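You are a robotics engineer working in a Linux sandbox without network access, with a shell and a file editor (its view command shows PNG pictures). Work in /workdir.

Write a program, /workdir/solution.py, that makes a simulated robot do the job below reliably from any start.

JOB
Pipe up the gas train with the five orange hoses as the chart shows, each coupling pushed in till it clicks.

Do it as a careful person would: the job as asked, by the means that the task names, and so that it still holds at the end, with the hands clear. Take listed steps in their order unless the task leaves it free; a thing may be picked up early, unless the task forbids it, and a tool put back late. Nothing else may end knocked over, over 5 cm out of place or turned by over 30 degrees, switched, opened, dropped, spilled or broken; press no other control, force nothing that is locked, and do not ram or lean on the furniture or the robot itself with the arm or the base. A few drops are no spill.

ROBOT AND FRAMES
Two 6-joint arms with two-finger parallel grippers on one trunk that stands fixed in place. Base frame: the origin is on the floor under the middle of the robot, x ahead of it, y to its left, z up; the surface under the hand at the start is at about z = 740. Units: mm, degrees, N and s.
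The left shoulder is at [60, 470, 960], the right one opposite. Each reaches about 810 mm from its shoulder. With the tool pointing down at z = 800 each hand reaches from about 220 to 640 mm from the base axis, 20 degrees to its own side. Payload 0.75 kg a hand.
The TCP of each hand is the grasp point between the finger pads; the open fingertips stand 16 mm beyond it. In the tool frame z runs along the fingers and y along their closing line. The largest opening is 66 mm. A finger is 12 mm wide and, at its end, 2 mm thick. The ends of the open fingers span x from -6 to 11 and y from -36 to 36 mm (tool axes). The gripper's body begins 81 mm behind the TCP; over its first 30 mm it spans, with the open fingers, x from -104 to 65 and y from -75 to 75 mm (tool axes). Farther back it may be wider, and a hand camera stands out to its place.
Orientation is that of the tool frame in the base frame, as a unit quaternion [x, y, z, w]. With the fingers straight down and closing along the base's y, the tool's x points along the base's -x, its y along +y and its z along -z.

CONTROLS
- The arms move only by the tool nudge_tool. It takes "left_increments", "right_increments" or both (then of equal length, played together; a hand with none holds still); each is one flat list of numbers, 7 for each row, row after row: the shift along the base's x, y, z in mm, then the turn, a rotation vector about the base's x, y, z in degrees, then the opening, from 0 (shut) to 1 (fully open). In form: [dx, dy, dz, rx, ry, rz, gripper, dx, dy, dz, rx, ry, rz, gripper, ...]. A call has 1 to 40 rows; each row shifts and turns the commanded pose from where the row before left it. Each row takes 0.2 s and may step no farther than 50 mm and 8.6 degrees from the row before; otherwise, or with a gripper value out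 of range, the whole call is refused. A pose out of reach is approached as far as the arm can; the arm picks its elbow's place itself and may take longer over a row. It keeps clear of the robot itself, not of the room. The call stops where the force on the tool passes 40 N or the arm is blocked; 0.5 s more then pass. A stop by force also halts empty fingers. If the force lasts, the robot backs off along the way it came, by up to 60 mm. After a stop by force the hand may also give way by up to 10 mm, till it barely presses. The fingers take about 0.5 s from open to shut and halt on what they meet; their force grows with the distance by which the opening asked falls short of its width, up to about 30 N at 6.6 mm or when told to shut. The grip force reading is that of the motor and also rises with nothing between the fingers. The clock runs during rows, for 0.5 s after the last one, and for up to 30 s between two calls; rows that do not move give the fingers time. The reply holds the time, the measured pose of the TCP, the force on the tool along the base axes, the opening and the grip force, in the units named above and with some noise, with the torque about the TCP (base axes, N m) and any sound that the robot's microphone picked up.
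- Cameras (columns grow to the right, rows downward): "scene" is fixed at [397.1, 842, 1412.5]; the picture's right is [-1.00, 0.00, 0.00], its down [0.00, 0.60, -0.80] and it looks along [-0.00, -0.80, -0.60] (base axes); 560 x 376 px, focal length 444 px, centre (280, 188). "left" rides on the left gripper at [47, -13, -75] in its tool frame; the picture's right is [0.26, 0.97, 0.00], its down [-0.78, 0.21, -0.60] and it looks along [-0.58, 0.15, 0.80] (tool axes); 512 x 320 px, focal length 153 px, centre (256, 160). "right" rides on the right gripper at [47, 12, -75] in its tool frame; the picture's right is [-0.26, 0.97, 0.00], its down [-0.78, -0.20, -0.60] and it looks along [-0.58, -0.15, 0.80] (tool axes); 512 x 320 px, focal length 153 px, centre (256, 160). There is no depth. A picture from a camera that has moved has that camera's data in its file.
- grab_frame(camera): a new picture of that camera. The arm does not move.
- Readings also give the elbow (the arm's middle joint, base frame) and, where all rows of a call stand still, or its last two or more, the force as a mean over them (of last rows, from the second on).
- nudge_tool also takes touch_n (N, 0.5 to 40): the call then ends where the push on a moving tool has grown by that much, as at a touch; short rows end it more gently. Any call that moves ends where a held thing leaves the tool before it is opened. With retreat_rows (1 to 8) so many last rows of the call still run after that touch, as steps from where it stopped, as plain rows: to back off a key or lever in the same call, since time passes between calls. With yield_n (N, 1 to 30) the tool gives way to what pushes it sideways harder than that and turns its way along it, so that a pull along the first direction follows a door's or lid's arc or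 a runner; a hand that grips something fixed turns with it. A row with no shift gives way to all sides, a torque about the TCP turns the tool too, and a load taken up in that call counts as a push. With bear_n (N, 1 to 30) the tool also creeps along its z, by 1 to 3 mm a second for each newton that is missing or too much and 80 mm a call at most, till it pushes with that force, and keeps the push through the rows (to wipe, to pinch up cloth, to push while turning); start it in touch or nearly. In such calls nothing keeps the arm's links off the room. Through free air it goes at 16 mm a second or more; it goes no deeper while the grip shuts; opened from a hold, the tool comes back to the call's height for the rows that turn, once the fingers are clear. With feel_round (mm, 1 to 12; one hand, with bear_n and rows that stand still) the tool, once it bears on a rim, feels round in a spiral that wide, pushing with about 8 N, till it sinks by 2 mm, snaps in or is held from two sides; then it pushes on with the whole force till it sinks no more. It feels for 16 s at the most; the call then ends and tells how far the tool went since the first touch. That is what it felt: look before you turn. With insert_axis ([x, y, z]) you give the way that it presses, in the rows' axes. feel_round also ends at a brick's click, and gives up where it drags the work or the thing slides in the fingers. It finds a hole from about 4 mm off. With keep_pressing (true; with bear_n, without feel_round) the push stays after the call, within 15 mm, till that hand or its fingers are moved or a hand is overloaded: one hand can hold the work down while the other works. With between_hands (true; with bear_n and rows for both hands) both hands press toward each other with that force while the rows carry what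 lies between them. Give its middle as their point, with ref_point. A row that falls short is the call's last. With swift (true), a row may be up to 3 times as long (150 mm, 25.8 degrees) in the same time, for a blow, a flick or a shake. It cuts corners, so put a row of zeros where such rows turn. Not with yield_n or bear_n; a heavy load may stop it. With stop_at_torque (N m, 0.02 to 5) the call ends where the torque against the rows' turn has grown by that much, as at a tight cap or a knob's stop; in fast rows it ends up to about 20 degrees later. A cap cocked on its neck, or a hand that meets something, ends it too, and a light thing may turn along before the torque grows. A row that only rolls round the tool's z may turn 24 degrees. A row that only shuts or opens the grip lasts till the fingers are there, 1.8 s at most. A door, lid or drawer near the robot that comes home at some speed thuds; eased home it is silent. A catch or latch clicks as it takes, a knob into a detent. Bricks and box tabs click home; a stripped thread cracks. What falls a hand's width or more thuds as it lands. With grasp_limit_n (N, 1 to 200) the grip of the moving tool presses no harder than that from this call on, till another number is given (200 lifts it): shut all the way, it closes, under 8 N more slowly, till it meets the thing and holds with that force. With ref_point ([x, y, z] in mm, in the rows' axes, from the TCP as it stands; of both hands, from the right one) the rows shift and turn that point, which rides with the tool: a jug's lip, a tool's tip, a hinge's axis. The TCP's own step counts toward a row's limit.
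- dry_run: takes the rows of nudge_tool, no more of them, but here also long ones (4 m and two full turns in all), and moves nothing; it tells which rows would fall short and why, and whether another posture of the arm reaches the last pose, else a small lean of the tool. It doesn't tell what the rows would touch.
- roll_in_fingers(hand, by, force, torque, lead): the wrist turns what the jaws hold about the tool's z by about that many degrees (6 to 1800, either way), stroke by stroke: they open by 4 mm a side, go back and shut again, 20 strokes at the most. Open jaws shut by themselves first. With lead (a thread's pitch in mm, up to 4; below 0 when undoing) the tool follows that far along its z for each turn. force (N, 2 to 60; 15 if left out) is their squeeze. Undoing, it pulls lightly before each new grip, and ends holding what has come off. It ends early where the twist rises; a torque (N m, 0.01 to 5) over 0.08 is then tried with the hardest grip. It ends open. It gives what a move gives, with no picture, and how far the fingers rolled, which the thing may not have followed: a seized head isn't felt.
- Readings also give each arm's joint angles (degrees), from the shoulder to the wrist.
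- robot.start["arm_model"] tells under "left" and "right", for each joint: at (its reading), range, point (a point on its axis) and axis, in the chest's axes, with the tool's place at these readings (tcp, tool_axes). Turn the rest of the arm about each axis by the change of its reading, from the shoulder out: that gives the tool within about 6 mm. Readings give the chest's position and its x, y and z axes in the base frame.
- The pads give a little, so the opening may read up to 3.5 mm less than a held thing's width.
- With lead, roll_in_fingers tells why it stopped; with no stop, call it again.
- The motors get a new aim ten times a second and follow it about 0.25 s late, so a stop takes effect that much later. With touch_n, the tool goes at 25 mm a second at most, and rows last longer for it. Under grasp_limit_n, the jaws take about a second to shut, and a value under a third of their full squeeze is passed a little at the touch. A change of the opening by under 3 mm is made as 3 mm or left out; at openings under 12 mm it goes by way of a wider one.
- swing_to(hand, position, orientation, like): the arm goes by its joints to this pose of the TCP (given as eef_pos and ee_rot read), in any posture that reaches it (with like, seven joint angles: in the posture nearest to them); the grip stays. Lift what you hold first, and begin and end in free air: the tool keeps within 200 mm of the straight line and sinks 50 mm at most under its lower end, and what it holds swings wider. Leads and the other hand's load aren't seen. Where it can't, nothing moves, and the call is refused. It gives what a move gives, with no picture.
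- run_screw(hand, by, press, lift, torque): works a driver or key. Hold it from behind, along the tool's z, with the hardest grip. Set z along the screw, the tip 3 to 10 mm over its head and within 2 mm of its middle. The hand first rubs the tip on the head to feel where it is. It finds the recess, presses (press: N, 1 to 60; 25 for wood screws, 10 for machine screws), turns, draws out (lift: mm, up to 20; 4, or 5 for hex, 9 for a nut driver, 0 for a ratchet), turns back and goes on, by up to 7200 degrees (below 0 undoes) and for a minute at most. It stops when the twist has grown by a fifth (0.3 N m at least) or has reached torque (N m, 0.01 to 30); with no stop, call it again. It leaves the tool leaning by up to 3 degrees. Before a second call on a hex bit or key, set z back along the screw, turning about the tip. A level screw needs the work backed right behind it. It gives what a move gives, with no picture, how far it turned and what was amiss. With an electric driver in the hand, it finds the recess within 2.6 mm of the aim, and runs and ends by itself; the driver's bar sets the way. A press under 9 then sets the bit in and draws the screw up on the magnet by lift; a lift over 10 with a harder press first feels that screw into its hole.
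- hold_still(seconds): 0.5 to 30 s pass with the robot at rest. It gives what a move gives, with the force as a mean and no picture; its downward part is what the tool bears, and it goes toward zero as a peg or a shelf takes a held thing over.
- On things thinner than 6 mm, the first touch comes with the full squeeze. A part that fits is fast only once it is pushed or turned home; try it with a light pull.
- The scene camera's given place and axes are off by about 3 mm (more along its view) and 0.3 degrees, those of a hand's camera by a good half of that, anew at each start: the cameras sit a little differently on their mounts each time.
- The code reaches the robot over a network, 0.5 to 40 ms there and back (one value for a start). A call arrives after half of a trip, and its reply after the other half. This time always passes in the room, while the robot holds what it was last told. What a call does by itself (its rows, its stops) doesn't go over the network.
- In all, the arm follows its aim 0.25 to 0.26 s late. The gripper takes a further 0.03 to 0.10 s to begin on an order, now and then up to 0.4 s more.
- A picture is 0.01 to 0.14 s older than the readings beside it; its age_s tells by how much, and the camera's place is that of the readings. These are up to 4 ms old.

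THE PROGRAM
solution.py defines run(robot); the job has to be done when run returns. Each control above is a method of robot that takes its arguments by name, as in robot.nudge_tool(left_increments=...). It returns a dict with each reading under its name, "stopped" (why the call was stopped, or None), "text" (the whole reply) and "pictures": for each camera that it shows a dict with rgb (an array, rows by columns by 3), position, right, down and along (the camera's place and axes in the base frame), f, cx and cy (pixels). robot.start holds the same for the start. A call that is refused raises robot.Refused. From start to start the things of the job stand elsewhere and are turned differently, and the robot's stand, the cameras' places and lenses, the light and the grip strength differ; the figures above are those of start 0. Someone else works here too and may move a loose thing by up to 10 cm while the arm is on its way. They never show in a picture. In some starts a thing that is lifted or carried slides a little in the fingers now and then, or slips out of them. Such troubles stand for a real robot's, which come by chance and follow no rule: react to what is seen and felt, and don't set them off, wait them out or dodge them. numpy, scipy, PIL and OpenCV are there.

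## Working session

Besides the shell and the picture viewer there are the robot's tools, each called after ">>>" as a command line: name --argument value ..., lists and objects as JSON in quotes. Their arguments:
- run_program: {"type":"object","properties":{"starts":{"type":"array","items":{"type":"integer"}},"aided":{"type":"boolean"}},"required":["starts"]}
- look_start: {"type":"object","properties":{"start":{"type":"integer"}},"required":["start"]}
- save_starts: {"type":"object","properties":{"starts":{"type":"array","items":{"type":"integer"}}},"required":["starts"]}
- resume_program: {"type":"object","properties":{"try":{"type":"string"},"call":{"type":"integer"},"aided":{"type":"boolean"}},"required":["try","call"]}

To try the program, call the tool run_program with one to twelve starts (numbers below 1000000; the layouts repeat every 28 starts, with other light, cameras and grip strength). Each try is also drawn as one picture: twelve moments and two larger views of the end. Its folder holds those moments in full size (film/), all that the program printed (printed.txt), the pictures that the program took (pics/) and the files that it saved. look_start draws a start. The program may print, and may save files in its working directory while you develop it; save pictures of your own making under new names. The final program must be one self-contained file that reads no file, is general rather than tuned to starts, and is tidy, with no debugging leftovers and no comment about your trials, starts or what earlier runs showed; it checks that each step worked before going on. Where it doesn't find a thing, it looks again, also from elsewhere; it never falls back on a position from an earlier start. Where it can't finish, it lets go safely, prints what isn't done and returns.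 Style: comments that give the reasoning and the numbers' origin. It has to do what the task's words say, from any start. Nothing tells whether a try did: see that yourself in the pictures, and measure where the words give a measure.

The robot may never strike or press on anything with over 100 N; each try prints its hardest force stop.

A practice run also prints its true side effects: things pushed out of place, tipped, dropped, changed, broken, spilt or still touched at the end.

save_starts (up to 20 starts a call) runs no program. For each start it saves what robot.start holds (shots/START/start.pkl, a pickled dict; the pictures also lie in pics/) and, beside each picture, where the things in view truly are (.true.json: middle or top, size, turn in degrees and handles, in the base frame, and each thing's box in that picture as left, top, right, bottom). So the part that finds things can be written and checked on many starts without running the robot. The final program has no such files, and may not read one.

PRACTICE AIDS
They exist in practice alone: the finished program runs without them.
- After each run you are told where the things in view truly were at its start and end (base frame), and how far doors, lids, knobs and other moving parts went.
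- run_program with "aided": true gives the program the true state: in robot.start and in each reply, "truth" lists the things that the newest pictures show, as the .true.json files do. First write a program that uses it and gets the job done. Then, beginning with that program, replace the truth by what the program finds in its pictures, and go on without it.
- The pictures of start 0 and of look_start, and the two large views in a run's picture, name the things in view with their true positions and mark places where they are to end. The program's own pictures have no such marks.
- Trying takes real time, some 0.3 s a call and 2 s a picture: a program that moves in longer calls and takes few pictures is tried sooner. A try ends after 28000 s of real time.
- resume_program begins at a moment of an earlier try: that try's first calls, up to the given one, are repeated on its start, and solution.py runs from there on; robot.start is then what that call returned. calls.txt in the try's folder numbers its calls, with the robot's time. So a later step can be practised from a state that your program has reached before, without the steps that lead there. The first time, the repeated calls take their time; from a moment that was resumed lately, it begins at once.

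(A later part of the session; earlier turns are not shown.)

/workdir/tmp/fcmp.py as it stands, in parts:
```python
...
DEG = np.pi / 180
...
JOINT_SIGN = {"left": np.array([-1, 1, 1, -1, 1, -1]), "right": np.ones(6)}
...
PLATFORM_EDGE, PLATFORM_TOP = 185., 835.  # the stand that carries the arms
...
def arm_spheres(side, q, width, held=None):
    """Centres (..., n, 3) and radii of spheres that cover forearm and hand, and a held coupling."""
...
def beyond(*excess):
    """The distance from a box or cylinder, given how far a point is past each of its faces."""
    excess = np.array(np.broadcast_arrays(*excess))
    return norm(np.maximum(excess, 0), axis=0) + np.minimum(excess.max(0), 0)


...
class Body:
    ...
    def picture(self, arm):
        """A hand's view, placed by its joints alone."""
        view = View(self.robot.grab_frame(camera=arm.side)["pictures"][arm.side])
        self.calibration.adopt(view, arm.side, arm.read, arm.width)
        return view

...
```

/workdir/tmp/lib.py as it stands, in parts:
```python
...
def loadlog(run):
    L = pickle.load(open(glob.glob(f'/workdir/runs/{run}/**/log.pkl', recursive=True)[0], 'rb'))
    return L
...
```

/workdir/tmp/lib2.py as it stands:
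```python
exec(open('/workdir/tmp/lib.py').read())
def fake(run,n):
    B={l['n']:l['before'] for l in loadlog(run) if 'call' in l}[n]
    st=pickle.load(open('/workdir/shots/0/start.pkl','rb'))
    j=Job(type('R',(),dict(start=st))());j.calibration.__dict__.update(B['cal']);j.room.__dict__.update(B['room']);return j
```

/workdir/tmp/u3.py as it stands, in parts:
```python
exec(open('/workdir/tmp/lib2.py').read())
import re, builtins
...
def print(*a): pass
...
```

```bash
cd /workdir && cat > tmp/v1.py <<'E'
exec(open('/workdir/tmp/lib.py').read())
for l in loadlog('032_start18161'):
    if 'call' in l and l['n'] in (402,479,481,483,484,492):
        print(l['n'],l['call'],{k:np.round(v,2).tolist() if k.endswith('increments') else v for k,v in l['kw'].items()} if l['n']!=479 else '')
        print(l['r']['text']);print(l['before'])
E
python tmp/v1.py | cut -c1-600
```

```text
402 nudge_tool {'left_increments': [-3.17, -9.4, -9.3, -1.26, -0.18, -0.44, 0.44, 0.0, 0.0, 0.0, 0.0, 0.0, 0.0, 0.44]}
time: 537.9
left_eef_pos: [241.7, 78.6, 767.3]
left_ee_rot: [0.702, -0.664, 0.131, 0.22]
left_ft_force: [-0.8, 1.3, 2.0]
left_torque: [0.0, 0.06, -0.01]
left_grip_width: 28.6
left_finger_force: 0.0
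left_joint angles: [55.4, 28.9, 0.0, 118.7, 63.5, 24.0, 91.1]
left_elbow: [171.9, 307.9, 1194.0]
left hand out of reach, approached as far as the arm can: row 1 (row 1: the arm would meet the robot's body; short by 10.0 mm and 1.0 degrees)
right_eef_pos: [300.7, -398.9, 1069.2]
right_ee_rot: [-0.271, 0.948, 0.063, 0.154]
right_ft_force: [2.6, 1.8, 0.8]
right_torque: [-0.02, -0.05, -0.05]
right_grip_width: 65.5
right_finger_force: 0.0
right_joint angles: [9.1, -31.9, 0.0, 119.7, 9.6, 75.6, -24.0]
right_elbow: [-47.1, -486.9, 1245.8]
left joints allow a turn about the tool's z of: [20.0, -30.0]
chest position: [0.1, 0.0, 960.1]
chest axes: [[1.0, 0.0, 0.0], [0.0, 1.0, 0.0], [0.0, 0.0, 1.0]]
{'job': {'held': None, 'rest_at': array([-0.88,  0.41,  2.39, -1.06, -0.45,  0.61]), 'latched': {'NITROGEN OUT', 'FLASK IN', 'BUBBLER IN', 'TRAP OUT', 'DRYER OUT', 'WASHER IN', 'FLASK OUT', 'TRAP IN'}, 'home': {'NITROGEN OUT', 'FLASK IN', 'BUBBLER IN', 'TRAP OUT', 'DRYER OUT', 'WASHER IN', 'FLASK OUT', 'TRAP IN'}, 'doubted': None, 'setbacks': 0, 'failed_at': [array([240.79,  69.79, 750.36])]}, 'side': 'left', 'cal': {'mounts': {'left': (array([ 47.13, -12.79, -75.12]), array([[ 0.26, -0.78, -0.58],
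       [ 0.97,  0.2 ,  0.15],
       [-0.  , -0.6 ,  0.8 ]])), 'right': (array([ 46.78,  12.09, -76.68]), array([[-0.26, -0.78, -0.58],
       [ 0.97, -0.21, -0.15],
       [-0.  , -0.6 ,  0.8 ]]))}, 'guess': (array([488.,  42.,   0.]), array([[ 1.  ,  0.03,  0.  ],
       [-0.03,  1.  ,  0.  ],
       [ 0.  ,  0.  ,  1.  ]])), 'state': array([18.56, 23.99, -0.  , -0.  ,  0.  ,  0.04,  0.01, -0.  ,  0.01,  0.01,  0.01, -0.05, -0.4 , -1.02,  1.4 ,  0.  , -0.  , -0.  ,  0.03,  0.  ,  0.  , -0.05, -0.05,  0.07,  2.85,  1.64,
        0.57,  0.  ,  0.  ,  0.  ]), 'cov': array([[ 0.09,  0.03,  0.  , -0.  , -0.  ,  0.  ,  0.  ,  0.  , -0.  ,  0.  , -0.  ,  0.  , -0.  , -0.01,  0.02,  0.  ,  0.  ,  0.  , -0.  ,  0.  , -0.  , -0.  , -0.  , -0.  , -0.  ,
         0.02,  0.03,  0.  ,  0.  , -0.  ],
       [ 0.03,  0.15,  0.  ,  0.  ,  0.  ,  0.  ,  0.  , -0.  ,  0.  , -0.  ,  0.  ,  0.  ,  0.01,  0.03, -0.01,  0.  , -0.  , -0.  ,  0.  ,  0.  , -0.  , -0.  , -0.  , -0.  , -0.02,
         0.05,  0.03,  0.  ,  0.  , -0.  ],
       [ 0.  ,  0.  ,  0.  , -0.  , -0.  ,  0.  ,  0.  , -0.  ,  0.  , -0.  ,  0.  ,  0.  , -0.  , -0.  , -0.  , -0.  , -0.  ,  0.  , -0.  , -0.  ,  0.  ,  0.  ,  0.  , -0.  , -0.  ,
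         0.  , -0.  ,  0.  , -0.  , -0.  ],
       [-0.  ,  0.  , -0.  ,  0.  , -0.  ,  0.  ,  0.  , -0.  ,  0.  ,  0.  ,  0.  ,  0.  , -0.  ,  0.  , -0.  , -0.  ,  0.  ,  0.  ,  0.  ,  0.  , -0.  ,  0.  ,  0.  ,  0.  ,  0.  ,
        -0.  ,  0.  , -0.  , -0.  ,  0.  ],
       [-0.  ,  0.  , -0.  , -0.  ,  0.  ,  0.  , -0.  , -0.  ,  0.  , -0.  ,  0.  ,  0.  ,  0.  , -0.  ,  0.  ,  0.  ,  0.  ,  0.  ,  0.  , -0.  ,  0.  ,  0.  ,  0.  ,  0.  ,  0.  ,
         0.  ,  0.  , -0.  ,  0.  , -0.  ],
       [ 0.  ,  0.  ,  0.  ,  0.  ,  0.  ,  0.  ,  0.  , -0.  ,  0.  , -0.  ,  0.  , -0.  ,  0.  ,  0.  , -0.  , -0.  , -0.  , -0.  ,  0.  ,  0.  , -0.  , -0.  , -0.  , -0.  , -0.  ,
         0.  ,  0.  ,  0.  ,  0.  , -0.  ],
       [ 0.  ,  0.  ,  0.  ,  0.  , -0.  ,  0.  ,  0.  , -0.  , -0.  , -0.  ,  0.  ,  0.  ,  0.  , -0.  , -0.  ,  0.  ,  0.  , -0.  ,  0.  ,  0.  , -0.  , -0.  , -0.  , -0.  , -0.  ,
         0.  ,  0.  ,  0.  ,  0.  , -0.  ],
       [ 0.  , -0.  , -0.  , -0.  , -0.  , -0.  , -0.  ,  0.  , -0.  ,  0.  ,  0.  ,  0.  , -0.  ,  0.  , -0.  ,  0.  ,  0.  ,  0.  , -0.  , -0.  ,  0.  , -0.  ,  0.  , -0.  ,  0.  ,
        -0.  ,  0.  , -0.  , -0.  ,  0.  ],
       [-0.  ,  0.  ,  0.  ,  0.  ,  0.  ,  0.  , -0.  , -0.  ,  0.  , -0.  , -0.  , -0.  ,  0.  ,  0.  ,  0.  , -0.  , -0.  , -0.  ,  0.  ,  0.  , -0.  ,  0.  , -0.  ,  0.  , -0.  ,
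         0.  , -0.  ,  0.  ,  0.  , -0.  ],
       [ 0.  , -0.  , -0.  ,  0.  , -0.  , -0.  , -0.  ,  0.  , -0.  ,  0.  , -0.  , -0.  ,  0.  ,  0.  ,  0.  , -0.  ,  0.  , -0.  , -0.  ,  0.  , -0.  ,  0.  , -0.  ,  0.  , -0.  ,
         0.  , -0.  ,  0.  ,  0.  , -0.  ],
       [-0.  ,  0.  ,  0.  ,  0.  ,  0.  ,  0.  ,  0.  ,  0.  , -0.  , -0.  ,  0.  ,  0.  ,  0.  ,  0.  , -0.  ,  0.  , -0.  , -0.  ,  0.  ,  0.  , -0.  ,  0.  , -0.  ,  0.  , -0.  ,
         0.  , -0.  ,  0.  ,  0.  , -0.  ],
       [ 0.  ,  0.  ,  0.  ,  0.  ,  0.  , -0.  ,  0.  ,  0.  , -0.  , -0.  ,  0.  ,  0.  , -0.  , -0.  ,  0.  ,  0.  ,  0.  , -0.  , -0.  ,  0.  , -0.  ,  0.  , -0.  ,  0.  , -0.  ,
         0.  , -0.  ,  0.  ,  0.  , -0.  ],
       [-0.  ,  0.01, -0.  , -0.  ,  0.  ,  0.  ,  0.  , -0.  ,  0.  ,  0.  ,  0.  , -0.  ,  0.05,  0.  ,  0.02, -0.  , -0.  ,  0.  ,  0.  ,  0.  , -0.  ,  0.  , -0.  ,  0.  , -0.  ,
         0.  , -0.  ,  0.  ,  0.  , -0.  ],
       [-0.01,  0.03, -0.  ,  0.  , -0.  ,  0.  , -0.  ,  0.  ,  0.  ,  0.  ,  0.  , -0.  ,  0.  ,  0.07, -0.  ,  0.  ,  0.  ,  0.  ,  0.  ,  0.  , -0.  ,  0.  , -0.  ,  0.  , -0.01,
         0.01, -0.  ,  0.  ,  0.  , -0.  ],
       [ 0.02, -0.01, -0.  , -0.  ,  0.  , -0.  , -0.  , -0.  ,  0.  ,  0.  , -0.  ,  0.  ,  0.02, -0.  ,  0.04, -0.  , -0.  , -0.  , -0.  ,  0.  , -0.  ,  0.  , -0.  ,  0.  , -0.  ,
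         0.  ,  0.  ,  0.  ,  0.  , -0.  ],
       [ 0.  ,  0.  , -0.  , -0.  ,  0.  , -0.  ,  0.  ,  0.  , -0.  , -0.  ,  0.  ,  0.  , -0.  ,  0.  , -0.  ,  0.  , -0.  , -0.  ,  0.  ,  0.  , -0.  ,  0.  , -0.  ,  0.  , -0.  ,
         0.  , -0.  ,  0.  ,  0.  , -0.  ],
       [ 0.  , -0.  , -0.  ,  0.  ,  0.  , -0.  ,  0.  ,  0.  , -0.  ,  0.  , -0.  ,  0.  , -0.  ,  0.  , -0.  , -0.  ,  0.  ,  0.  , -0.  , -0.  ,  0.  , -0.  ,  0.  , -0.  ,  0.  ,
        -0.  ,  0.  , -0.  ,  0.  ,  0.  ],
       [ 0.  , -0.  ,  0.  ,  0.  ,  0.  , -0.  , -0.  ,  0.  , -0.  , -0.  , -0.  , -0.  ,  0.  ,  0.  , -0.  , -0.  ,  0.  ,  0.  , -0.  , -0.  ,  0.  , -0.  ,  0.  , -0.  ,  0.  ,
        -0.  ,  0.  , -0.  , -0.  ,  0.  ],
       [-0.  ,  0.  , -0.  ,  0.  ,  0.  ,  0.  ,  0.  , -0.  ,  0.  , -0.  ,  0.  , -0.  ,  0.  ,  0.  , -0.  ,  0.  , -0.  , -0.  ,  0.  , -0.  ,  0.  , -0.  , -0.  ,  0.  , -0.  ,
        -0.  ,  0.  ,  0.  , -0.  ,  0.  ],
       [ 0.  ,  0.  , -0.  ,  0.  , -0.  ,  0.  ,  0.  , -0.  ,  0.  ,  0.  ,  0.  ,  0.  ,  0.  ,  0.  ,  0.  ,  0.  , -0.  , -0.  , -0.  ,  0.  , -0.  , -0.  ,  0.  , -0.  , -0.  ,
        -0.  , -0.  , -0.  ,  0.  , -0.  ],
       [-0.  , -0.  ,  0.  , -0.  ,  0.  , -0.  , -0.  ,  0.  , -0.  , -0.  , -0.  , -0.  , -0.  , -0.  , -0.  , -0.  ,  0.  ,  0.  ,  0.  , -0.  ,  0.  ,  0.  , -0.  ,  0.  ,  0.  ,
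         0.  ,  0.  ,  0.  , -0.  ,  0.  ],
       [-0.  , -0.  ,  0.  ,  0.  ,  0.  , -0.  , -0.  , -0.  ,  0.  ,  0.  ,  0.  ,  0.  ,  0.  ,  0.  ,  0.  ,  0.  , -0.  , -0.  , -0.  , -0.  ,  0.  ,  0.  ,  0.  , -0.  , -0.  ,
        -0.  , -0.  , -0.  , -0.  , -0.  ],
       [-0.  , -0.  ,  0.  ,  0.  ,  0.  , -0.  , -0.  ,  0.  , -0.  , -0.  , -0.  , -0.  , -0.  , -0.  , -0.  , -0.  ,  0.  ,  0.  , -0.  ,  0.  , -0.  ,  0.  ,  0.  , -0.  , -0.  ,
        -0.  , -0.  , -0.  ,  0.  ,  0.  ],
       [-0.  , -0.  , -0.  ,  0.  ,  0.  , -0.  , -0.  , -0.  ,  0.  ,  0.  ,  0.  ,  0.  ,  0.  ,  0.  ,  0.  ,  0.  , -0.  , -0.  ,  0.  , -0.  ,  0.  , -0.  , -0.  ,  0.  ,  0.  ,
        -0.  ,  0.  ,  0.  , -0.  , -0.  ],
       [-0.  , -0.02, -0.  ,  0.  ,  0.  , -0.  , -0.  ,  0.  , -0.  , -0.  , -0.  , -0.  , -0.  , -0.01, -0.  , -0.  ,  0.  ,  0.  , -0.  , -0.  ,  0.  , -0.  , -0.  ,  0.  ,  0.09,
         0.01,  0.05,  0.  , -0.  , -0.  ],
       [ 0.02,  0.05,  0.  , -0.  ,  0.  ,  0.  ,  0.  , -0.  ,  0.  ,  0.  ,  0.  ,  0.  ,  0.  ,  0.01,  0.  ,  0.  , -0.  , -0.  , -0.  , -0.  ,  0.  , -0.  , -0.  , -0.  ,  0.01,
         0.12,  0.  ,  0.  , -0.  ,  0.  ],
       [ 0.03,  0.03, -0.  ,  0.  ,  0.  ,  0.  ,  0.  ,  0.  , -0.  , -0.  , -0.  , -0.  , -0.  , -0.  ,  0.  , -0.  ,  0.  ,  0.  ,  0.  , -0.  ,  0.  , -0.  , -0.  ,  0.  ,  0.05,
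         0.  ,  0.13,  0.  , -0.  ,  0.  ],
       [ 0.  ,  0.  ,  0.  , -0.  , -0.  ,  0.  ,  0.  , -0.  ,  0.  ,  0.  ,  0.  ,  0.  ,  0.  ,  0.  ,  0.  ,  0.  , -0.  , -0.  ,  0.  , -0.  ,  0.  , -0.  , -0.  ,  0.  ,  0.  ,
         0.  ,  0.  ,  0.  , -0.  ,  0.  ],
       [ 0.  ,  0.  , -0.  , -0.  ,  0.  ,  0.  ,  0.  , -0.  ,  0.  ,  0.  ,  0.  ,  0.  ,  0.  ,  0.  ,  0.  ,  0.  ,  0.  , -0.  , -0.  ,  0.  , -0.  , -0.  ,  0.  , -0.  , -0.  ,
        -0.  , -0.  , -0.  ,  0.  ,  0.  ],
       [-0.  , -0.  , -0.  ,  0.  , -0.  , -0.  , -0.  ,  0.  , -0.  , -0.  , -0.  , -0.  , -0.  , -0.  , -0.  , -0.  ,  0.  ,  0.  ,  0.  , -0.  ,  0.  , -0.  ,  0.  , -0.  , -0.  ,
         0.  ,  0.  ,  0.  ,  0.  ,  0.  ]])}, 'room': {'plugged': {'NITROGEN OUT', 'FLASK IN', 'BUBBLER IN', 'TRAP OUT', 'DRYER OUT', 'WASHER IN', 'FLASK OUT', 'TRAP IN'}, 'hose': array([], shape=(0, 3), dtype=float64), 'random': Generator(PCG64) at 0x7F0E227334C0}, 'arms': {'left': {'side': 'left', 'grip': 0.44, 'learnt': {1: array([ 0., -0.,  0., -0., -0., -0.]), -1: array([-0.  ,  0.  , -0.  ,  0.  ,  0.  ,  0.01])}, 'heard': 'heard: snap', 'descending': array([-0.01, -0.01, -0.  , -0.  , -0.  ,  0.  ]), 'stopped': None, 'read': array([-0.97,  0.49,  2.07, -1.1 ,  0.42, -1.59]), 'width': 2
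479 nudge_tool 
time: 639.6
left_eef_pos: [242.7, 389.6, 809.9]
left_ee_rot: [0.715, 0.648, 0.025, -0.259]
left_ft_force: [1.6, -1.6, 1.0]
left_mean force: [0.75, -0.08, 1.67]
left_torque: [0.05, 0.06, 0.09]
left_grip_width: 28.9
left_finger_force: 0.1
left_joint angles: [33.5, 14.2, 0.0, 133.6, -11.2, 61.4, -54.2]
left_elbow: [170.0, 396.9, 1236.2]
right_eef_pos: [301.1, -397.8, 1070.0]
right_ee_rot: [-0.272, 0.947, 0.065, 0.156]
right_ft_force: [2.9, 1.7, 2.0]
right_mean force: [2.78, 1.45, 1.5]
right_torque: [-0.02, -0.06, -0.1]
right_grip_width: 65.5
right_finger_force: 0.0
right_joint angles: [9.2, -31.9, 0.0, 119.5, 9.7, 75.6, -24.0]
right_elbow: [-46.1, -486.9, 1245.9]
left joints allow a turn about the tool's z of: [120.0, -230.0]
chest position: [0.1, 0.0, 960.1]
chest axes: [[1.0, 0.0, 0.0], [0.0, 1.0, 0.0], [0.0, 0.0, 1.0]]
{'job': {'held': None, 'rest_at': array([-0.47,  0.3 ,  2.46,  0.15,  0.88,  0.98]), 'latched': {'NITROGEN OUT', 'FLASK IN', 'BUBBLER IN', 'TRAP OUT', 'DRYER OUT', 'WASHER IN', 'FLASK OUT', 'TRAP IN'}, 'home': {'NITROGEN OUT', 'FLASK IN', 'BUBBLER IN', 'TRAP OUT', 'DRYER OUT', 'WASHER IN', 'FLASK OUT', 'TRAP IN'}, 'doubted': None, 'setbacks': 3, 'failed_at': [array([240.79,  69.79, 750.36]), array([236.55,  59.54, 746.7 ]), array([218.61, 422.9 , 746.83]), array([218.52, 422.45, 746.57])]}, 'side': 'left', 'cal': {'mounts': {'left': (array([ 47.13, -12.79, -75.12]), array([[ 0.26, -0.78, -0.58
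       [ 0.97,  0.2 ,  0.15],
       [-0.  , -0.6 ,  0.8 ]])), 'right': (array([ 46.78,  12.09, -76.68]), array([[-0.26, -0.78, -0.58],
       [ 0.97, -0.21, -0.15],
       [-0.  , -0.6 ,  0.8 ]]))}, 'guess': (array([488.,  42.,   0.]), array([[ 1.  ,  0.03,  0.  ],
       [-0.03,  1.  ,  0.  ],
       [ 0.  ,  0.  ,  1.  ]])), 'state': array([18.67, 24.06, -0.  , -0.  ,  0.  ,  0.04,  0.01, -0.  ,  0.01,  0.01,  0.01, -0.05, -0.39, -1.07,  1.47,  0.  , -0.  ,  0.  ,  0.03,  0.  ,  0.  , -0.05, -0.05,  0.07,  2.79,  1.75,
        0.61,  0.  ,  0.  ,  0.  ]), 'cov': array([[ 0.08,  0.03,  0.  , -0.  , -0.  ,  0.  ,  0.  ,  0.  , -0.  ,  0.  , -0.  ,  0.  , -0.  , -0.01,  0.01,  0.  ,  0.  ,  0.  , -0.  ,  0.  , -0.  , -0.  , -0.  , -0.  , -0.  ,
         0.02,  0.03,  0.  ,  0.  , -0.  ],
       [ 0.03,  0.15,  0.  ,  0.  ,  0.  ,  0.  ,  0.  , -0.  ,  0.  , -0.  ,  0.  ,  0.  ,  0.01,  0.03, -0.01,  0.  , -0.  , -0.  ,  0.  ,  0.  , -0.  , -0.  , -0.  , -0.  , -0.02,
         0.05,  0.03,  0.  ,  0.  , -0.  ],
       [ 0.  ,  0.  ,  0.  , -0.  , -0.  ,  0.  ,  0.  , -0.  ,  0.  , -0.  ,  0.  ,  0.  , -0.  , -0.  , -0.  , -0.  , -0.  ,  0.  , -0.  , -0.  ,  0.  ,  0.  ,  0.  , -0.  , -0.  ,
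         0.  , -0.  ,  0.  , -0.  , -0.  ],
       [-0.  ,  0.  , -0.  ,  0.  , -0.  ,  0.  ,  0.  , -0.  ,  0.  ,  0.  ,  0.  ,  0.  , -0.  ,  0.  , -0.  , -0.  ,  0.  ,  0.  ,  0.  ,  0.  , -0.  ,  0.  ,  0.  ,  0.  , -0.  ,
        -0.  ,  0.  , -0.  , -0.  ,  0.  ],
       [-0.  ,  0.  , -0.  , -0.  ,  0.  ,  0.  , -0.  , -0.  ,  0.  , -0.  ,  0.  ,  0.  ,  0.  , -0.  ,  0.  ,  0.  ,  0.  ,  0.  ,  0.  , -0.  ,  0.  ,  0.  ,  0.  ,  0.  ,  0.  ,
         0.  ,  0.  , -0.  ,  0.  , -0.  ],
       [ 0.  ,  0.  ,  0.  ,  0.  ,  0.  ,  0.  ,  0.  , -0.  ,  0.  , -0.  ,  0.  , -0.  ,  0.  ,  0.  , -0.  , -0.  , -0.  , -0.  ,  0.  ,  0.  , -0.  , -0.  , -0.  , -0.  , -0.  ,
         0.  ,  0.  ,  0.  ,  0.  , -0.  ],
       [ 0.  ,  0.  ,  0.  ,  0.  , -0.  ,  0.  ,  0.  , -0.  , -0.  , -0.  ,  0.  ,  0.  ,  0.  , -0.  , -0.  ,  0.  ,  0.  , -0.  ,  0.  ,  0.  , -0.  , -0.  , -0.  , -0.  , -0.  ,
         0.  ,  0.  ,  0.  ,  0.  , -0.  ],
       [ 0.  , -0.  , -0.  , -0.  , -0.  , -0.  , -0.  ,  0.  , -0.  ,  0.  ,  0.  ,  0.  , -0.  ,  0.  , -0.  ,  0.  ,  0.  ,  0.  , -0.  , -0.  ,  0.  , -0.  ,  0.  , -0.  ,  0.  ,
        -0.  ,  0.  , -0.  , -0.  ,  0.  ],
       [-0.  ,  0.  ,  0.  ,  0.  ,  0.  ,  0.  , -0.  , -0.  ,  0.  , -0.  , -0.  , -0.  ,  0.  ,  0.  ,  0.  , -0.  , -0.  , -0.  ,  0.  ,  0.  , -0.  ,  0.  , -0.  ,  0.  , -0.  ,
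         0.  , -0.  ,  0.  ,  0.  , -0.  ],
       [ 0.  , -0.  , -0.  ,  0.  , -0.  , -0.  , -0.  ,  0.  , -0.  ,  0.  , -0.  , -0.  ,  0.  ,  0.  ,  0.  , -0.  ,  0.  , -0.  , -0.  ,  0.  , -0.  ,  0.  , -0.  ,  0.  , -0.  ,
         0.  , -0.  ,  0.  ,  0.  , -0.  ],
       [-0.  ,  0.  ,  0.  ,  0.  ,  0.  ,  0.  ,  0.  ,  0.  , -0.  , -0.  ,  0.  ,  0.  , -0.  ,  0.  , -0.  ,  0.  , -0.  , -0.  ,  0.  ,  0.  , -0.  ,  0.  , -0.  ,  0.  , -0.  ,
         0.  , -0.  ,  0.  ,  0.  , -0.  ],
       [ 0.  ,  0.  ,  0.  ,  0.  ,  0.  , -0.  ,  0.  ,  0.  , -0.  , -0.  ,  0.  ,  0.  , -0.  , -0.  ,  0.  ,  0.  ,  0.  , -0.  , -0.  ,  0.  , -0.  ,  0.  , -0.  ,  0.  , -0.  ,
         0.  , -0.  ,  0.  ,  0.  , -0.  ],
       [-0.  ,  0.01, -0.  , -0.  ,  0.  ,  0.  ,  0.  , -0.  ,  0.  ,  0.  , -0.  , -0.  ,  0.04,  0.  ,  0.02, -0.  , -0.  ,  0.  ,  0.  ,  0.  , -0.  ,  0.  , -0.  ,  0.  , -0.  ,
         0.  , -0.  ,  0.  ,  0.  , -0.  ],
       [-0.01,  0.03, -0.  ,  0.  , -0.  ,  0.  , -0.  ,  0.  ,  0.  ,  0.  ,  0.  , -0.  ,  0.  ,  0.07, -0.  ,  0.  ,  0.  ,  0.  ,  0.  ,  0.  , -0.  ,  0.  , -0.  ,  0.  , -0.01,
         0.01, -0.  ,  0.  ,  0.  , -0.  ],
       [ 0.01, -0.01, -0.  , -0.  ,  0.  , -0.  , -0.  , -0.  ,  0.  ,  0.  , -0.  ,  0.  ,  0.02, -0.  ,  0.04, -0.  , -0.  , -0.  , -0.  ,  0.  , -0.  ,  0.  , -0.  ,  0.  , -0.  ,
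         0.  ,  0.  ,  0.  ,  0.  , -0.  ],
       [ 0.  ,  0.  , -0.  , -0.  ,  0.  , -0.  ,  0.  ,  0.  , -0.  , -0.  ,  0.  ,  0.  , -0.  ,  0.  , -0.  ,  0.  ,  0.  , -0.  ,  0.  ,  0.  , -0.  ,  0.  , -0.  ,  0.  , -0.  ,
< truncated lines 151-400 >
... 0.  ,  0.  , -0.  , -0.  ,  0.  , -0.  , -0.  , -0.  ,  0.  ,  0.  ,  0.  , -0.  , -0.  , -0.  ,  0.  ,  0.  , -0.  ,  0.  , -0.  ,  0.  , -0.  ,
         0.  , -0.  ,  0.  ,  0.  , -0.  ],
       [ 0.  , -0.  , -0.  ,  0.  , -0.  , -0.  , -0.  ,  0.  , -0.  ,  0.  , -0.  , -0.  ,  0.  ,  0.  ,  0.  , -0.  ,  0.  , -0.  , -0.  ,  0.  , -0.  ,  0.  , -0.  ,  0.  , -0.  ,
         0.  , -0.  ,  0.  ,  0.  , -0.  ],
       [-0.  ,  0.  ,  0.  ,  0.  ,  0.  ,  0.  ,  0.  ,  0.  , -0.  , -0.  ,  0.  ,  0.  , -0.  ,  0.  , -0.  ,  0.  , -0.  , -0.  ,  0.  ,  0.  , -0.  ,  0.  , -0.  ,  0.  , -0.  ,
         0.  , -0.  ,  0.  ,  0.  , -0.  ],
       [ 0.  ,  0.  ,  0.  ,  0.  ,  0.  , -0.  ,  0.  ,  0.  , -0.  , -0.  ,  0.  ,  0.  , -0.  , -0.  ,  0.  ,  0.  ,  0.  , -0.  , -0.  ,  0.  , -0.  ,  0.  , -0.  ,  0.  , -0.  ,
         0.  , -0.  ,  0.  ,  0.  , -0.  ],
       [-0.  ,  0.01, -0.  , -0.  ,  0.  ,  0.  ,  0.  , -0.  ,  0.  ,  0.  , -0.  , -0.  ,  0.04,  0.  ,  0.02, -0.  , -0.  ,  0.  ,  0.  ,  0.  , -0.  ,  0.  , -0.  ,  0.  , -0.  ,
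         0.  , -0.  ,  0.  ,  0.  , -0.  ],
       [-0.01,  0.03, -0.  ,  0.  , -0.  ,  0.  , -0.  ,  0.  ,  0.  ,  0.  ,  0.  , -0.  ,  0.  ,  0.07, -0.  ,  0.  ,  0.  ,  0.  ,  0.  ,  0.  , -0.  ,  0.  , -0.  ,  0.  , -0.01,
         0.01, -0.  ,  0.  ,  0.  , -0.  ],
       [ 0.01, -0.01, -0.  , -0.  ,  0.  , -0.  , -0.  , -0.  ,  0.  ,  0.  , -0.  ,  0.  ,  0.02, -0.  ,  0.04, -0.  , -0.  , -0.  , -0.  ,  0.  , -0.  ,  0.  , -0.  ,  0.  , -0.  ,
         0.  ,  0.  ,  0.  ,  0.  , -0.  ],
       [ 0.  ,  0.  , -0.  , -0.  ,  0.  , -0.  ,  0.  ,  0.  , -0.  , -0.  ,  0.  ,  0.  , -0.  ,  0.  , -0.  ,  0.  ,  0.  , -0.  ,  0.  ,  0.  , -0.  ,  0.  , -0.  ,  0.  , -0.  ,
         0.  , -0.  ,  0.  ,  0.  , -0.  ],
       [ 0.  , -0.  , -0.  ,  0.  ,  0.  , -0.  ,  0.  ,  0.  , -0.  ,  0.  , -0.  ,  0.  , -0.  ,  0.  , -0.  ,  0.  ,  0.  ,  0.  , -0.  , -0.  ,  0.  , -0.  ,  0.  , -0.  ,  0.  ,
        -0.  ,  0.  , -0.  ,  0.  ,  0.  ],
       [ 0.  , -0.  ,  0.  ,  0.  ,  0.  , -0.  , -0.  ,  0.  , -0.  , -0.  , -0.  , -0.  ,  0.  ,  0.  , -0.  , -0.  ,  0.  ,  0.  , -0.  , -0.  ,  0.  , -0.  ,  0.  , -0.  ,  0.  ,
        -0.  ,  0.  , -0.  , -0.  ,  0.  ],
       [-0.  ,  0.  , -0.  ,  0.  ,  0.  ,  0.  ,  0.  , -0.  ,  0.  , -0.  ,  0.  , -0.  ,  0.  ,  0.  , -0.  ,  0.  , -0.  , -0.  ,  0.  , -0.  ,  0.  , -0.  , -0.  ,  0.  , -0.  ,
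        -0.  ,  0.  ,  0.  , -0.  ,  0.  ],
       [ 0.  ,  0.  , -0.  ,  0.  , -0.  ,  0.  ,  0.  , -0.  ,  0.  ,  0.  ,  0.  ,  0.  ,  0.  ,  0.  ,  0.  ,  0.  , -0.  , -0.  , -0.  ,  0.  , -0.  , -0.  ,  0.  , -0.  , -0.  ,
        -0.  , -0.  , -0.  ,  0.  , -0.  ],
       [-0.  , -0.  ,  0.  , -0.  ,  0.  , -0.  , -0.  ,  0.  , -0.  , -0.  , -0.  , -0.  , -0.  , -0.  , -0.  , -0.  ,  0.  ,  0.  ,  0.  , -0.  ,  0.  ,  0.  , -0.  ,  0.  ,  0.  ,
         0.  ,  0.  ,  0.  , -0.  ,  0.  ],
       [-0.  , -0.  ,  0.  ,  0.  ,  0.  , -0.  , -0.  , -0.  ,  0.  ,  0.  ,  0.  ,  0.  ,  0.  ,  0.  ,  0.  ,  0.  , -0.  , -0.  , -0.  , -0.  ,  0.  ,  0.  ,  0.  ,  0.  , -0.  ,
        -0.  , -0.  ,  0.  , -0.  , -0.  ],
       [-0.  , -0.  ,  0.  ,  0.  ,  0.  , -0.  , -0.  ,  0.  , -0.  , -0.  , -0.  , -0.  , -0.  , -0.  , -0.  , -0.  ,  0.  ,  0.  , -0.  ,  0.  , -0.  ,  0.  ,  0.  , -0.  , -0.  ,
        -0.  , -0.  , -0.  ,  0.  ,  0.  ],
       [-0.  , -0.  , -0.  ,  0.  ,  0.  , -0.  , -0.  , -0.  ,  0.  ,  0.  ,  0.  ,  0.  ,  0.  ,  0.  ,  0.  ,  0.  , -0.  , -0.  ,  0.  , -0.  ,  0.  ,  0.  , -0.  ,  0.  ,  0.  ,
        -0.  ,  0.  ,  0.  , -0.  , -0.  ],
       [-0.  , -0.02, -0.  , -0.  ,  0.  , -0.  , -0.  ,  0.  , -0.  , -0.  , -0.  , -0.  , -0.  , -0.01, -0.  , -0.  ,  0.  ,  0.  , -0.  , -0.  ,  0.  , -0.  , -0.  ,  0.  ,  0.08,
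         0.01,  0.04,  0.  , -0.  , -0.  ],
       [ 0.02,  0.05,  0.  , -0.  ,  0.  ,  0.  ,  0.  , -0.  ,  0.  ,  0.  ,  0.  ,  0.  ,  0.  ,  0.01,  0.  ,  0.  , -0.  , -0.  , -0.  , -0.  ,  0.  , -0.  , -0.  , -0.  ,  0.01,
         0.12,  0.  ,  0.  , -0.  ,  0.  ],
       [ 0.03,  0.03, -0.  ,  0.  ,  0.  ,  0.  ,  0.  ,  0.  , -0.  , -0.  , -0.  , -0.  , -0.  , -0.  ,  0.  , -0.  ,  0.  ,  0.  ,  0.  , -0.  ,  0.  , -0.  , -0.  ,  0.  ,  0.04,
         0.  ,  0.12,  0.  , -0.  ,  0.  ],
       [ 0.  ,  0.  ,  0.  , -0.  , -0.  ,  0.  ,  0.  , -0.  ,  0.  ,  0.  ,  0.  ,  0.  ,  0.  ,  0.  ,  0.  ,  0.  , -0.  , -0.  ,  0.  , -0.  ,  0.  ,  0.  , -0.  ,  0.  ,  0.  ,
         0.  ,  0.  ,  0.  , -0.  ,  0.  ],
       [ 0.  ,  0.  , -0.  , -0.  ,  0.  ,  0.  ,  0.  , -0.  ,  0.  ,  0.  ,  0.  ,  0.  ,  0.  ,  0.  ,  0.  ,  0.  ,  0.  , -0.  , -0.  ,  0.  , -0.  , -0.  ,  0.  , -0.  , -0.  ,
        -0.  , -0.  , -0.  ,  0.  ,  0.  ],
       [-0.  , -0.  , -0.  ,  0.  , -0.  , -0.  , -0.  ,  0.  , -0.  , -0.  , -0.  , -0.  , -0.  , -0.  , -0.  , -0.  ,  0.  ,  0.  ,  0.  , -0.  ,  0.  , -0.  ,  0.  , -0.  , -0.  ,
         0.  ,  0.  ,  0.  ,  0.  ,  0.  ]])}, 'room': {'plugged': {'NITROGEN OUT', 'FLASK IN', 'BUBBLER IN', 'TRAP OUT', 'DRYER OUT', 'WASHER IN', 'FLASK OUT', 'TRAP IN'}, 'hose': array([], shape=(0, 3), dtype=float64), 'random': Generator(PCG64) at 0x7F0E221DE420}, 'arms': {'left': {'side': 'left', 'grip': 0.44, 'learnt': {1: array([-0.01,  0.01,  0.01, -0.  , -0.01, -0.01]), -1: array([-0.01, -0.01,  0.01,  0.  , -0.01, -0.01])}, 'heard': 'heard: snap', 'descending': array([-0.01, -0.01, -0.  , -0.  , -0.  ,  0.  ]), 'stopped': None, 'read': array([-0.61,  0.4 ,  2.38,  0.26,  0.95,  0.84])
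492 nudge_tool {'left_increments': [1.05, 1.58, 8.04, 0.56, -0.15, -0.2, 0.44, 0.0, 0.0, 0.0, 0.0, 0.0, 0.0, 0.44]}
time: 649.0
left_eef_pos: [223.7, 406.8, 772.2]
left_ee_rot: [0.706, 0.639, 0.052, -0.301]
left_ft_force: [2.1, -1.2, -3.5]
left_torque: [-0.08, -0.01, -0.03]
left_grip_width: 28.9
left_finger_force: 0.1
left_joint angles: [35.6, 22.5, 0.0, 136.4, -15.5, 55.7, -47.5]
left_elbow: [198.0, 371.1, 1214.1]
right_eef_pos: [300.4, -398.0, 1069.4]
right_ee_rot: [-0.272, 0.947, 0.065, 0.155]
right_ft_force: [2.2, 1.0, 0.8]
right_torque: [-0.01, -0.05, -0.06]
right_grip_width: 65.5
right_finger_force: 0.1
right_joint angles: [9.2, -31.9, 0.0, 119.7, 9.8, 75.6, -24.0]
right_elbow: [-46.9, -487.0, 1246.0]
left joints allow a turn about the tool's z of: [120.0, -220.0]
chest position: [0.1, 0.0, 960.1]
chest axes: [[1.0, 0.0, 0.0], [0.0, 1.0, 0.0], [0.0, 0.0, 1.0]]
{'job': {'held': None, 'rest_at': array([-0.47,  0.3 ,  2.46,  0.15,  0.88,  0.98]), 'latched': {'NITROGEN OUT', 'FLASK IN', 'BUBBLER IN', 'TRAP OUT', 'DRYER OUT', 'WASHER IN', 'FLASK OUT', 'TRAP IN'}, 'home': {'NITROGEN OUT', 'FLASK IN', 'BUBBLER IN', 'TRAP OUT', 'DRYER OUT', 'WASHER IN', 'FLASK OUT', 'TRAP IN'}, 'doubted': None, 'setbacks': 3, 'failed_at': [array([240.79,  69.79, 750.36]), array([236.55,  59.54, 746.7 ]), array([218.61, 422.9 , 746.83]), array([218.52, 422.45, 746.57])]}, 'side': 'left', 'cal': {'mounts': {'left': (array([ 47.13, -12.79, -75.12]), array([[ 0.26, -0.78, -0.58
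       [ 0.97,  0.2 ,  0.15],
       [-0.  , -0.6 ,  0.8 ]])), 'right': (array([ 46.78,  12.09, -76.68]), array([[-0.26, -0.78, -0.58],
       [ 0.97, -0.21, -0.15],
       [-0.  , -0.6 ,  0.8 ]]))}, 'guess': (array([488.,  42.,   0.]), array([[ 1.  ,  0.03,  0.  ],
       [-0.03,  1.  ,  0.  ],
       [ 0.  ,  0.  ,  1.  ]])), 'state': array([18.67, 24.06, -0.  , -0.  ,  0.  ,  0.04,  0.01, -0.  ,  0.01,  0.01,  0.01, -0.05, -0.39, -1.07,  1.47,  0.  , -0.  ,  0.  ,  0.03,  0.  ,  0.  , -0.05, -0.05,  0.07,  2.79,  1.75,
        0.61,  0.  ,  0.  ,  0.  ]), 'cov': array([[ 0.08,  0.03,  0.  , -0.  , -0.  ,  0.  ,  0.  ,  0.  , -0.  ,  0.  , -0.  ,  0.  , -0.  , -0.01,  0.01,  0.  ,  0.  ,  0.  , -0.  ,  0.  , -0.  , -0.  , -0.  , -0.  , -0.  ,
         0.02,  0.03,  0.  ,  0.  , -0.  ],
       [ 0.03,  0.15,  0.  ,  0.  ,  0.  ,  0.  ,  0.  , -0.  ,  0.  , -0.  ,  0.  ,  0.  ,  0.01,  0.03, -0.01,  0.  , -0.  , -0.  ,  0.  ,  0.  , -0.  , -0.  , -0.  , -0.  , -0.02,
         0.05,  0.03,  0.  ,  0.  , -0.  ],
       [ 0.  ,  0.  ,  0.  , -0.  , -0.  ,  0.  ,  0.  , -0.  ,  0.  , -0.  ,  0.  ,  0.  , -0.  , -0.  , -0.  , -0.  , -0.  ,  0.  , -0.  , -0.  ,  0.  ,  0.  ,  0.  , -0.  , -0.  ,
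         0.  , -0.  ,  0.  , -0.  , -0.  ],
       [-0.  ,  0.  , -0.  ,  0.  , -0.  ,  0.  ,  0.  , -0.  ,  0.  ,  0.  ,  0.  ,  0.  , -0.  ,  0.  , -0.  , -0.  ,  0.  ,  0.  ,  0.  ,  0.  , -0.  ,  0.  ,  0.  ,  0.  , -0.  ,
        -0.  ,  0.  , -0.  , -0.  ,  0.  ],
       [-0.  ,  0.  , -0.  , -0.  ,  0.  ,  0.  , -0.  , -0.  ,  0.  , -0.  ,  0.  ,  0.  ,  0.  , -0.  ,  0.  ,  0.  ,  0.  ,  0.  ,  0.  , -0.  ,  0.  ,  0.  ,  0.  ,  0.  ,  0.  ,
         0.  ,  0.  , -0.  ,  0.  , -0.  ],
       [ 0.  ,  0.  ,  0.  ,  0.  ,  0.  ,  0.  ,  0.  , -0.  ,  0.  , -0.  ,  0.  , -0.  ,  0.  ,  0.  , -0.  , -0.  , -0.  , -0.  ,  0.  ,  0.  , -0.  , -0.  , -0.  , -0.  , -0.  ,
         0.  ,  0.  ,  0.  ,  0.  , -0.  ],
       [ 0.  ,  0.  ,  0.  ,  0.  , -0.  ,  0.  ,  0.  , -0.  , -0.  , -0.  ,  0.  ,  0.  ,  0.  , -0.  , -0.  ,  0.  ,  0.  , -0.  ,  0.  ,  0.  , -0.  , -0.  , -0.  , -0.  , -0.  ,
         0.  ,  0.  ,  0.  ,  0.  , -0.  ],
       [ 0.  , -0.  , -0.  , -0.  , -0.  , -0.  , -0.  ,  0.  , -0.  ,  0.  ,  0.  ,  0.  , -0.  ,  0.  , -0.  ,  0.  ,  0.  ,  0.  , -0.  , -0.  ,  0.  , -0.  ,  0.  , -0.  ,  0.  ,
        -0.  ,  0.  , -0.  , -0.  ,  0.  ],
       [-0.  ,  0.  ,  0.  ,  0.  ,  0.  ,  0.  , -0.  , -0.  ,  0.  , -0.  , -0.  , -0.  ,  0.  ,  0.  ,  0.  , -0.  , -0.  , -0.  ,  0.  ,  0.  , -0.  ,  0.  , -0.  ,  0.  , -0.  ,
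         0.  , -0.  ,  0.  ,  0.  , -0.  ],
       [ 0.  , -0.  , -0.  ,  0.  , -0.  , -0.  , -0.  ,  0.  , -0.  ,  0.  , -0.  , -0.  ,  0.  ,  0.  ,  0.  , -0.  ,  0.  , -0.  , -0.  ,  0.  , -0.  ,  0.  , -0.  ,  0.  , -0.  ,
         0.  , -0.  ,  0.  ,  0.  , -0.  ],
       [-0.  ,  0.  ,  0.  ,  0.  ,  0.  ,  0.  ,  0.  ,  0.  , -0.  , -0.  ,  0.  ,  0.  , -0.  ,  0.  , -0.  ,  0.  , -0.  , -0.  ,  0.  ,  0.  , -0.  ,  0.  , -0.  ,  0.  , -0.  ,
         0.  , -0.  ,  0.  ,  0.  , -0.  ],
       [ 0.  ,  0.  ,  0.  ,  0.  ,  0.  , -0.  ,  0.  ,  0.  , -0.  , -0.  ,  0.  ,  0.  , -0.  , -0.  ,  0.  ,  0.  ,  0.  , -0.  , -0.  ,  0.  , -0.  ,  0.  , -0.  ,  0.  , -0.  ,
         0.  , -0.  ,  0.  ,  0.  , -0.  ],
       [-0.  ,  0.01, -0.  , -0.  ,  0.  ,  0.  ,  0.  , -0.  ,  0.  ,  0.  , -0.  , -0.  ,  0.04,  0.  ,  0.02, -0.  , -0.  ,  0.  ,  0.  ,  0.  , -0.  ,  0.  , -0.  ,  0.  , -0.  ,
         0.  , -0.  ,  0.  ,  0.  , -0.  ],
       [-0.01,  0.03, -0.  ,  0.  , -0.  ,  0.  , -0.  ,  0.  ,  0.  ,  0.  ,  0.  , -0.  ,  0.  ,  0.07, -0.  ,  0.  ,  0.  ,  0.  ,  0.  ,  0.  , -0.  ,  0.  , -0.  ,  0.  , -0.01,
         0.01, -0.  ,  0.  ,  0.  , -0.  ],
       [ 0.01, -0.01, -0.  , -0.  ,  0.  , -0.  , -0.  , -0.  ,  0.  ,  0.  , -0.  ,  0.  ,  0.02, -0.  ,  0.04, -0.  , -0.  , -0.  , -0.  ,  0.  , -0.  ,  0.  , -0.  ,  0.  , -0.  ,
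         0.  ,  0.  ,  0.  ,  0.  , -0.  ],
       [ 0.  ,  0.  , -0.  , -0.  ,  0.  , -0.  ,  0.  ,  0.  , -0.  , -0.  ,  0.  ,  0.  , -0.  ,  0.  , -0.  ,  0.  ,  0.  , -0.  ,  0.  ,  0.  , -0.  ,  0.  , -0.  ,  0.  , -0.  ,
         0.  , -0.  ,  0.  ,  0.  , -0.  ],
       [ 0.  , -0.  , -0.  ,  0.  ,  0.  , -0.  ,  0.  ,  0.  , -0.  ,  0.  , -0.  ,  0.  , -0.  ,  0.  , -0.  ,  0.  ,  0.  ,  0.  , -0.  , -0.  ,  0.  , -0.  ,  0.  , -0.  ,  0.  ,
        -0.  ,  0.  , -0.  ,  0.  ,  0.  ],
       [ 0.  , -0.  ,  0.  ,  0.  ,  0.  , -0.  , -0.  ,  0.  , -0.  , -0.  , -0.  , -0.  ,  0.  ,  0.  , -0.  , -0.  ,  0.  ,  0.  , -0.  , -0.  ,  0.  , -0.  ,  0.  , -0.  ,  0.  ,
        -0.  ,  0.  , -0.  , -0.  ,  0.  ],
       [-0.  ,  0.  , -0.  ,  0.  ,  0.  ,  0.  ,  0.  , -0.  ,  0.  , -0.  ,  0.  , -0.  ,  0.  ,  0.  , -0.  ,  0.  , -0.  , -0.  ,  0.  , -0.  ,  0.  , -0.  , -0.  ,  0.  , -0.  ,
        -0.  ,  0.  ,  0.  , -0.  ,  0.  ],
       [ 0.  ,  0.  , -0.  ,  0.  , -0.  ,  0.  ,  0.  , -0.  ,  0.  ,  0.  ,  0.  ,  0.  ,  0.  ,  0.  ,  0.  ,  0.  , -0.  , -0.  , -0.  ,  0.  , -0.  , -0.  ,  0.  , -0.  , -0.  ,
        -0.  , -0.  , -0.  ,  0.  , -0.  ],
       [-0.  , -0.  ,  0.  , -0.  ,  0.  , -0.  , -0.  ,  0.  , -0.  , -0.  , -0.  , -0.  , -0.  , -0.  , -0.  , -0.  ,  0.  ,  0.  ,  0.  , -0.  ,  0.  ,  0.  , -0.  ,  0.  ,  0.  ,
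         0.  ,  0.  ,  0.  , -0.  ,  0.  ],
       [-0.  , -0.  ,  0.  ,  0.  ,  0.  , -0.  , -0.  , -0.  ,  0.  ,  0.  ,  0.  ,  0.  ,  0.  ,  0.  ,  0.  ,  0.  , -0.  , -0.  , -0.  , -0.  ,  0.  ,  0.  ,  0.  ,  0.  , -0.  ,
        -0.  , -0.  ,  0.  , -0.  , -0.  ],
       [-0.  , -0.  ,  0.  ,  0.  ,  0.  , -0.  , -0.  ,  0.  , -0.  , -0.  , -0.  , -0.  , -0.  , -0.  , -0.  , -0.  ,  0.  ,  0.  , -0.  ,  0.  , -0.  ,  0.  ,  0.  , -0.  , -0.  ,
        -0.  , -0.  , -0.  ,  0.  ,  0.  ],
       [-0.  , -0.  , -0.  ,  0.  ,  0.  , -0.  , -0.  , -0.  ,  0.  ,  0.  ,  0.  ,  0.  ,  0.  ,  0.  ,  0.  ,  0.  , -0.  , -0.  ,  0.  , -0.  ,  0.  ,  0.  , -0.  ,  0.  ,  0.  ,
        -0.  ,  0.  ,  0.  , -0.  , -0.  ],
       [-0.  , -0.02, -0.  , -0.  ,  0.  , -0.  , -0.  ,  0.  , -0.  , -0.  , -0.  , -0.  , -0.  , -0.01, -0.  , -0.  ,  0.  ,  0.  , -0.  , -0.  ,  0.  , -0.  , -0.  ,  0.  ,  0.08,
         0.01,  0.04,  0.  , -0.  , -0.  ],
       [ 0.02,  0.05,  0.  , -0.  ,  0.  ,  0.  ,  0.  , -0.  ,  0.  ,  0.  ,  0.  ,  0.  ,  0.  ,  0.01,  0.  ,  0.  , -0.  , -0.  , -0.  , -0.  ,  0.  , -0.  , -0.  , -0.  ,  0.01,
         0.12,  0.  ,  0.  , -0.  ,  0.  ],
       [ 0.03,  0.03, -0.  ,  0.  ,  0.  ,  0.  ,  0.  ,  0.  , -0.  , -0.  , -0.  , -0.  , -0.  , -0.  ,  0.  , -0.  ,  0.  ,  0.  ,  0.  , -0.  ,  0.  , -0.  , -0.  ,  0.  ,  0.04,
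         0.  ,  0.12,  0.  , -0.  ,  0.  ],
       [ 0.  ,  0.  ,  0.  , -0.  , -0.  ,  0.  ,  0.  , -0.  ,  0.  ,  0.  ,  0.  ,  0.  ,  0.  ,  0.  ,  0.  ,  0.  , -0.  , -0.  ,  0.  , -0.  ,  0.  ,  0.  , -0.  ,  0.  ,  0.  ,
         0.  ,  0.  ,  0.  , -0.  ,  0.  ],
       [ 0.  ,  0.  , -0.  , -0.  ,  0.  ,  0.  ,  0.  , -0.  ,  0.  ,  0.  ,  0.  ,  0.  ,  0.  ,  0.  ,  0.  ,  0.  ,  0.  , -0.  , -0.  ,  0.  , -0.  , -0.  ,  0.  , -0.  , -0.  ,
        -0.  , -0.  , -0.  ,  0.  ,  0.  ],
       [-0.  , -0.  , -0.  ,  0.  , -0.  , -0.  , -0.  ,  0.  , -0.  , -0.  , -0.  , -0.  , -0.  , -0.  , -0.  , -0.  ,  0.  ,  0.  ,  0.  , -0.  ,  0.  , -0.  ,  0.  , -0.  , -0.  ,
         0.  ,  0.  ,  0.  ,  0.  ,  0.  ]])}, 'room': {'plugged': {'NITROGEN OUT', 'FLASK IN', 'BUBBLER IN', 'TRAP OUT', 'DRYER OUT', 'WASHER IN', 'FLASK OUT', 'TRAP IN'}, 'hose': array([], shape=(0, 3), dtype=float64), 'random': Generator(PCG64) at 0x7F0E220A0120}, 'arms': {'left': {'side': 'left', 'grip': 0.44, 'learnt': {1: array([-0.01,  0.01,  0.01, -0.  , -0.01, -0.01]), -1: array([-0.01, -0.01,  0.01,  0.  , -0.01, -0.01])}, 'heard': 'heard: snap', 'descending': array([-0.01, -0.01, -0.  , -0.  , -0.  ,  0.  ]), 'stopped': None, 'read': array([-0.62,  0.4 ,  2.38,  0.27,  0.95,  0.83])
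```

```bash
cd /workdir && cat > tmp/v2.py <<'E'
exec(open('/workdir/tmp/lib2.py').read())
import re
for d in sorted(glob.glob('/workdir/runs/02[6-9]_*')+glob.glob('/workdir/runs/03[02]_*')):
    run=os.path.basename(d)
    try: L=loadlog(run)
    except Exception as e: continue
    for l in L:
        if 'call' in l and l['call']!='grab_frame' and isinstance(l.get('r'),dict):
            t=[x for x in l['r'].get('text','').splitlines() if 'short by' in x or 'out of reach' in x]
            if t:
                s=l['before']['side'];r=l['r']
                q=np.array(r[s+'_joint angles'])[[0,1,3,4,5,6]]*DEG*JOINT_SIGN[s]
                c,rad=arm_spheres(s,q,r[s+'_grip_width'])
                g=beyond(c[...,0]-PLATFORM_EDGE,c[...,2]-PLATFORM_TOP)-rad
                print(run,l['n'],s,r[s+'_eef_pos'],'gap %.1f sphere %d'%(g.min(),g.argmin()),t[0][t[0].find(':'):][:140])
E
python tmp/v2.py | tail -50
```

```text
032_start18161 402 left [241.7, 78.6, 767.3] gap -2.0 sphere 24 : row 1 (row 1: the arm would meet the robot's body; short by 10.0 mm and 1.0 degrees)
032_start18161 403 left [241.7, 78.6, 767.3] gap -1.9 sphere 24 : row 1 (row 1: the arm would meet the robot's body; short by 6.0 mm and 1.0 degrees)
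032_start18161 408 left [242.4, 77.0, 767.7] gap -1.4 sphere 24 : row 1 (row 1: the arm would meet the robot's body; short by 6.0 mm and 1.0 degrees)
```

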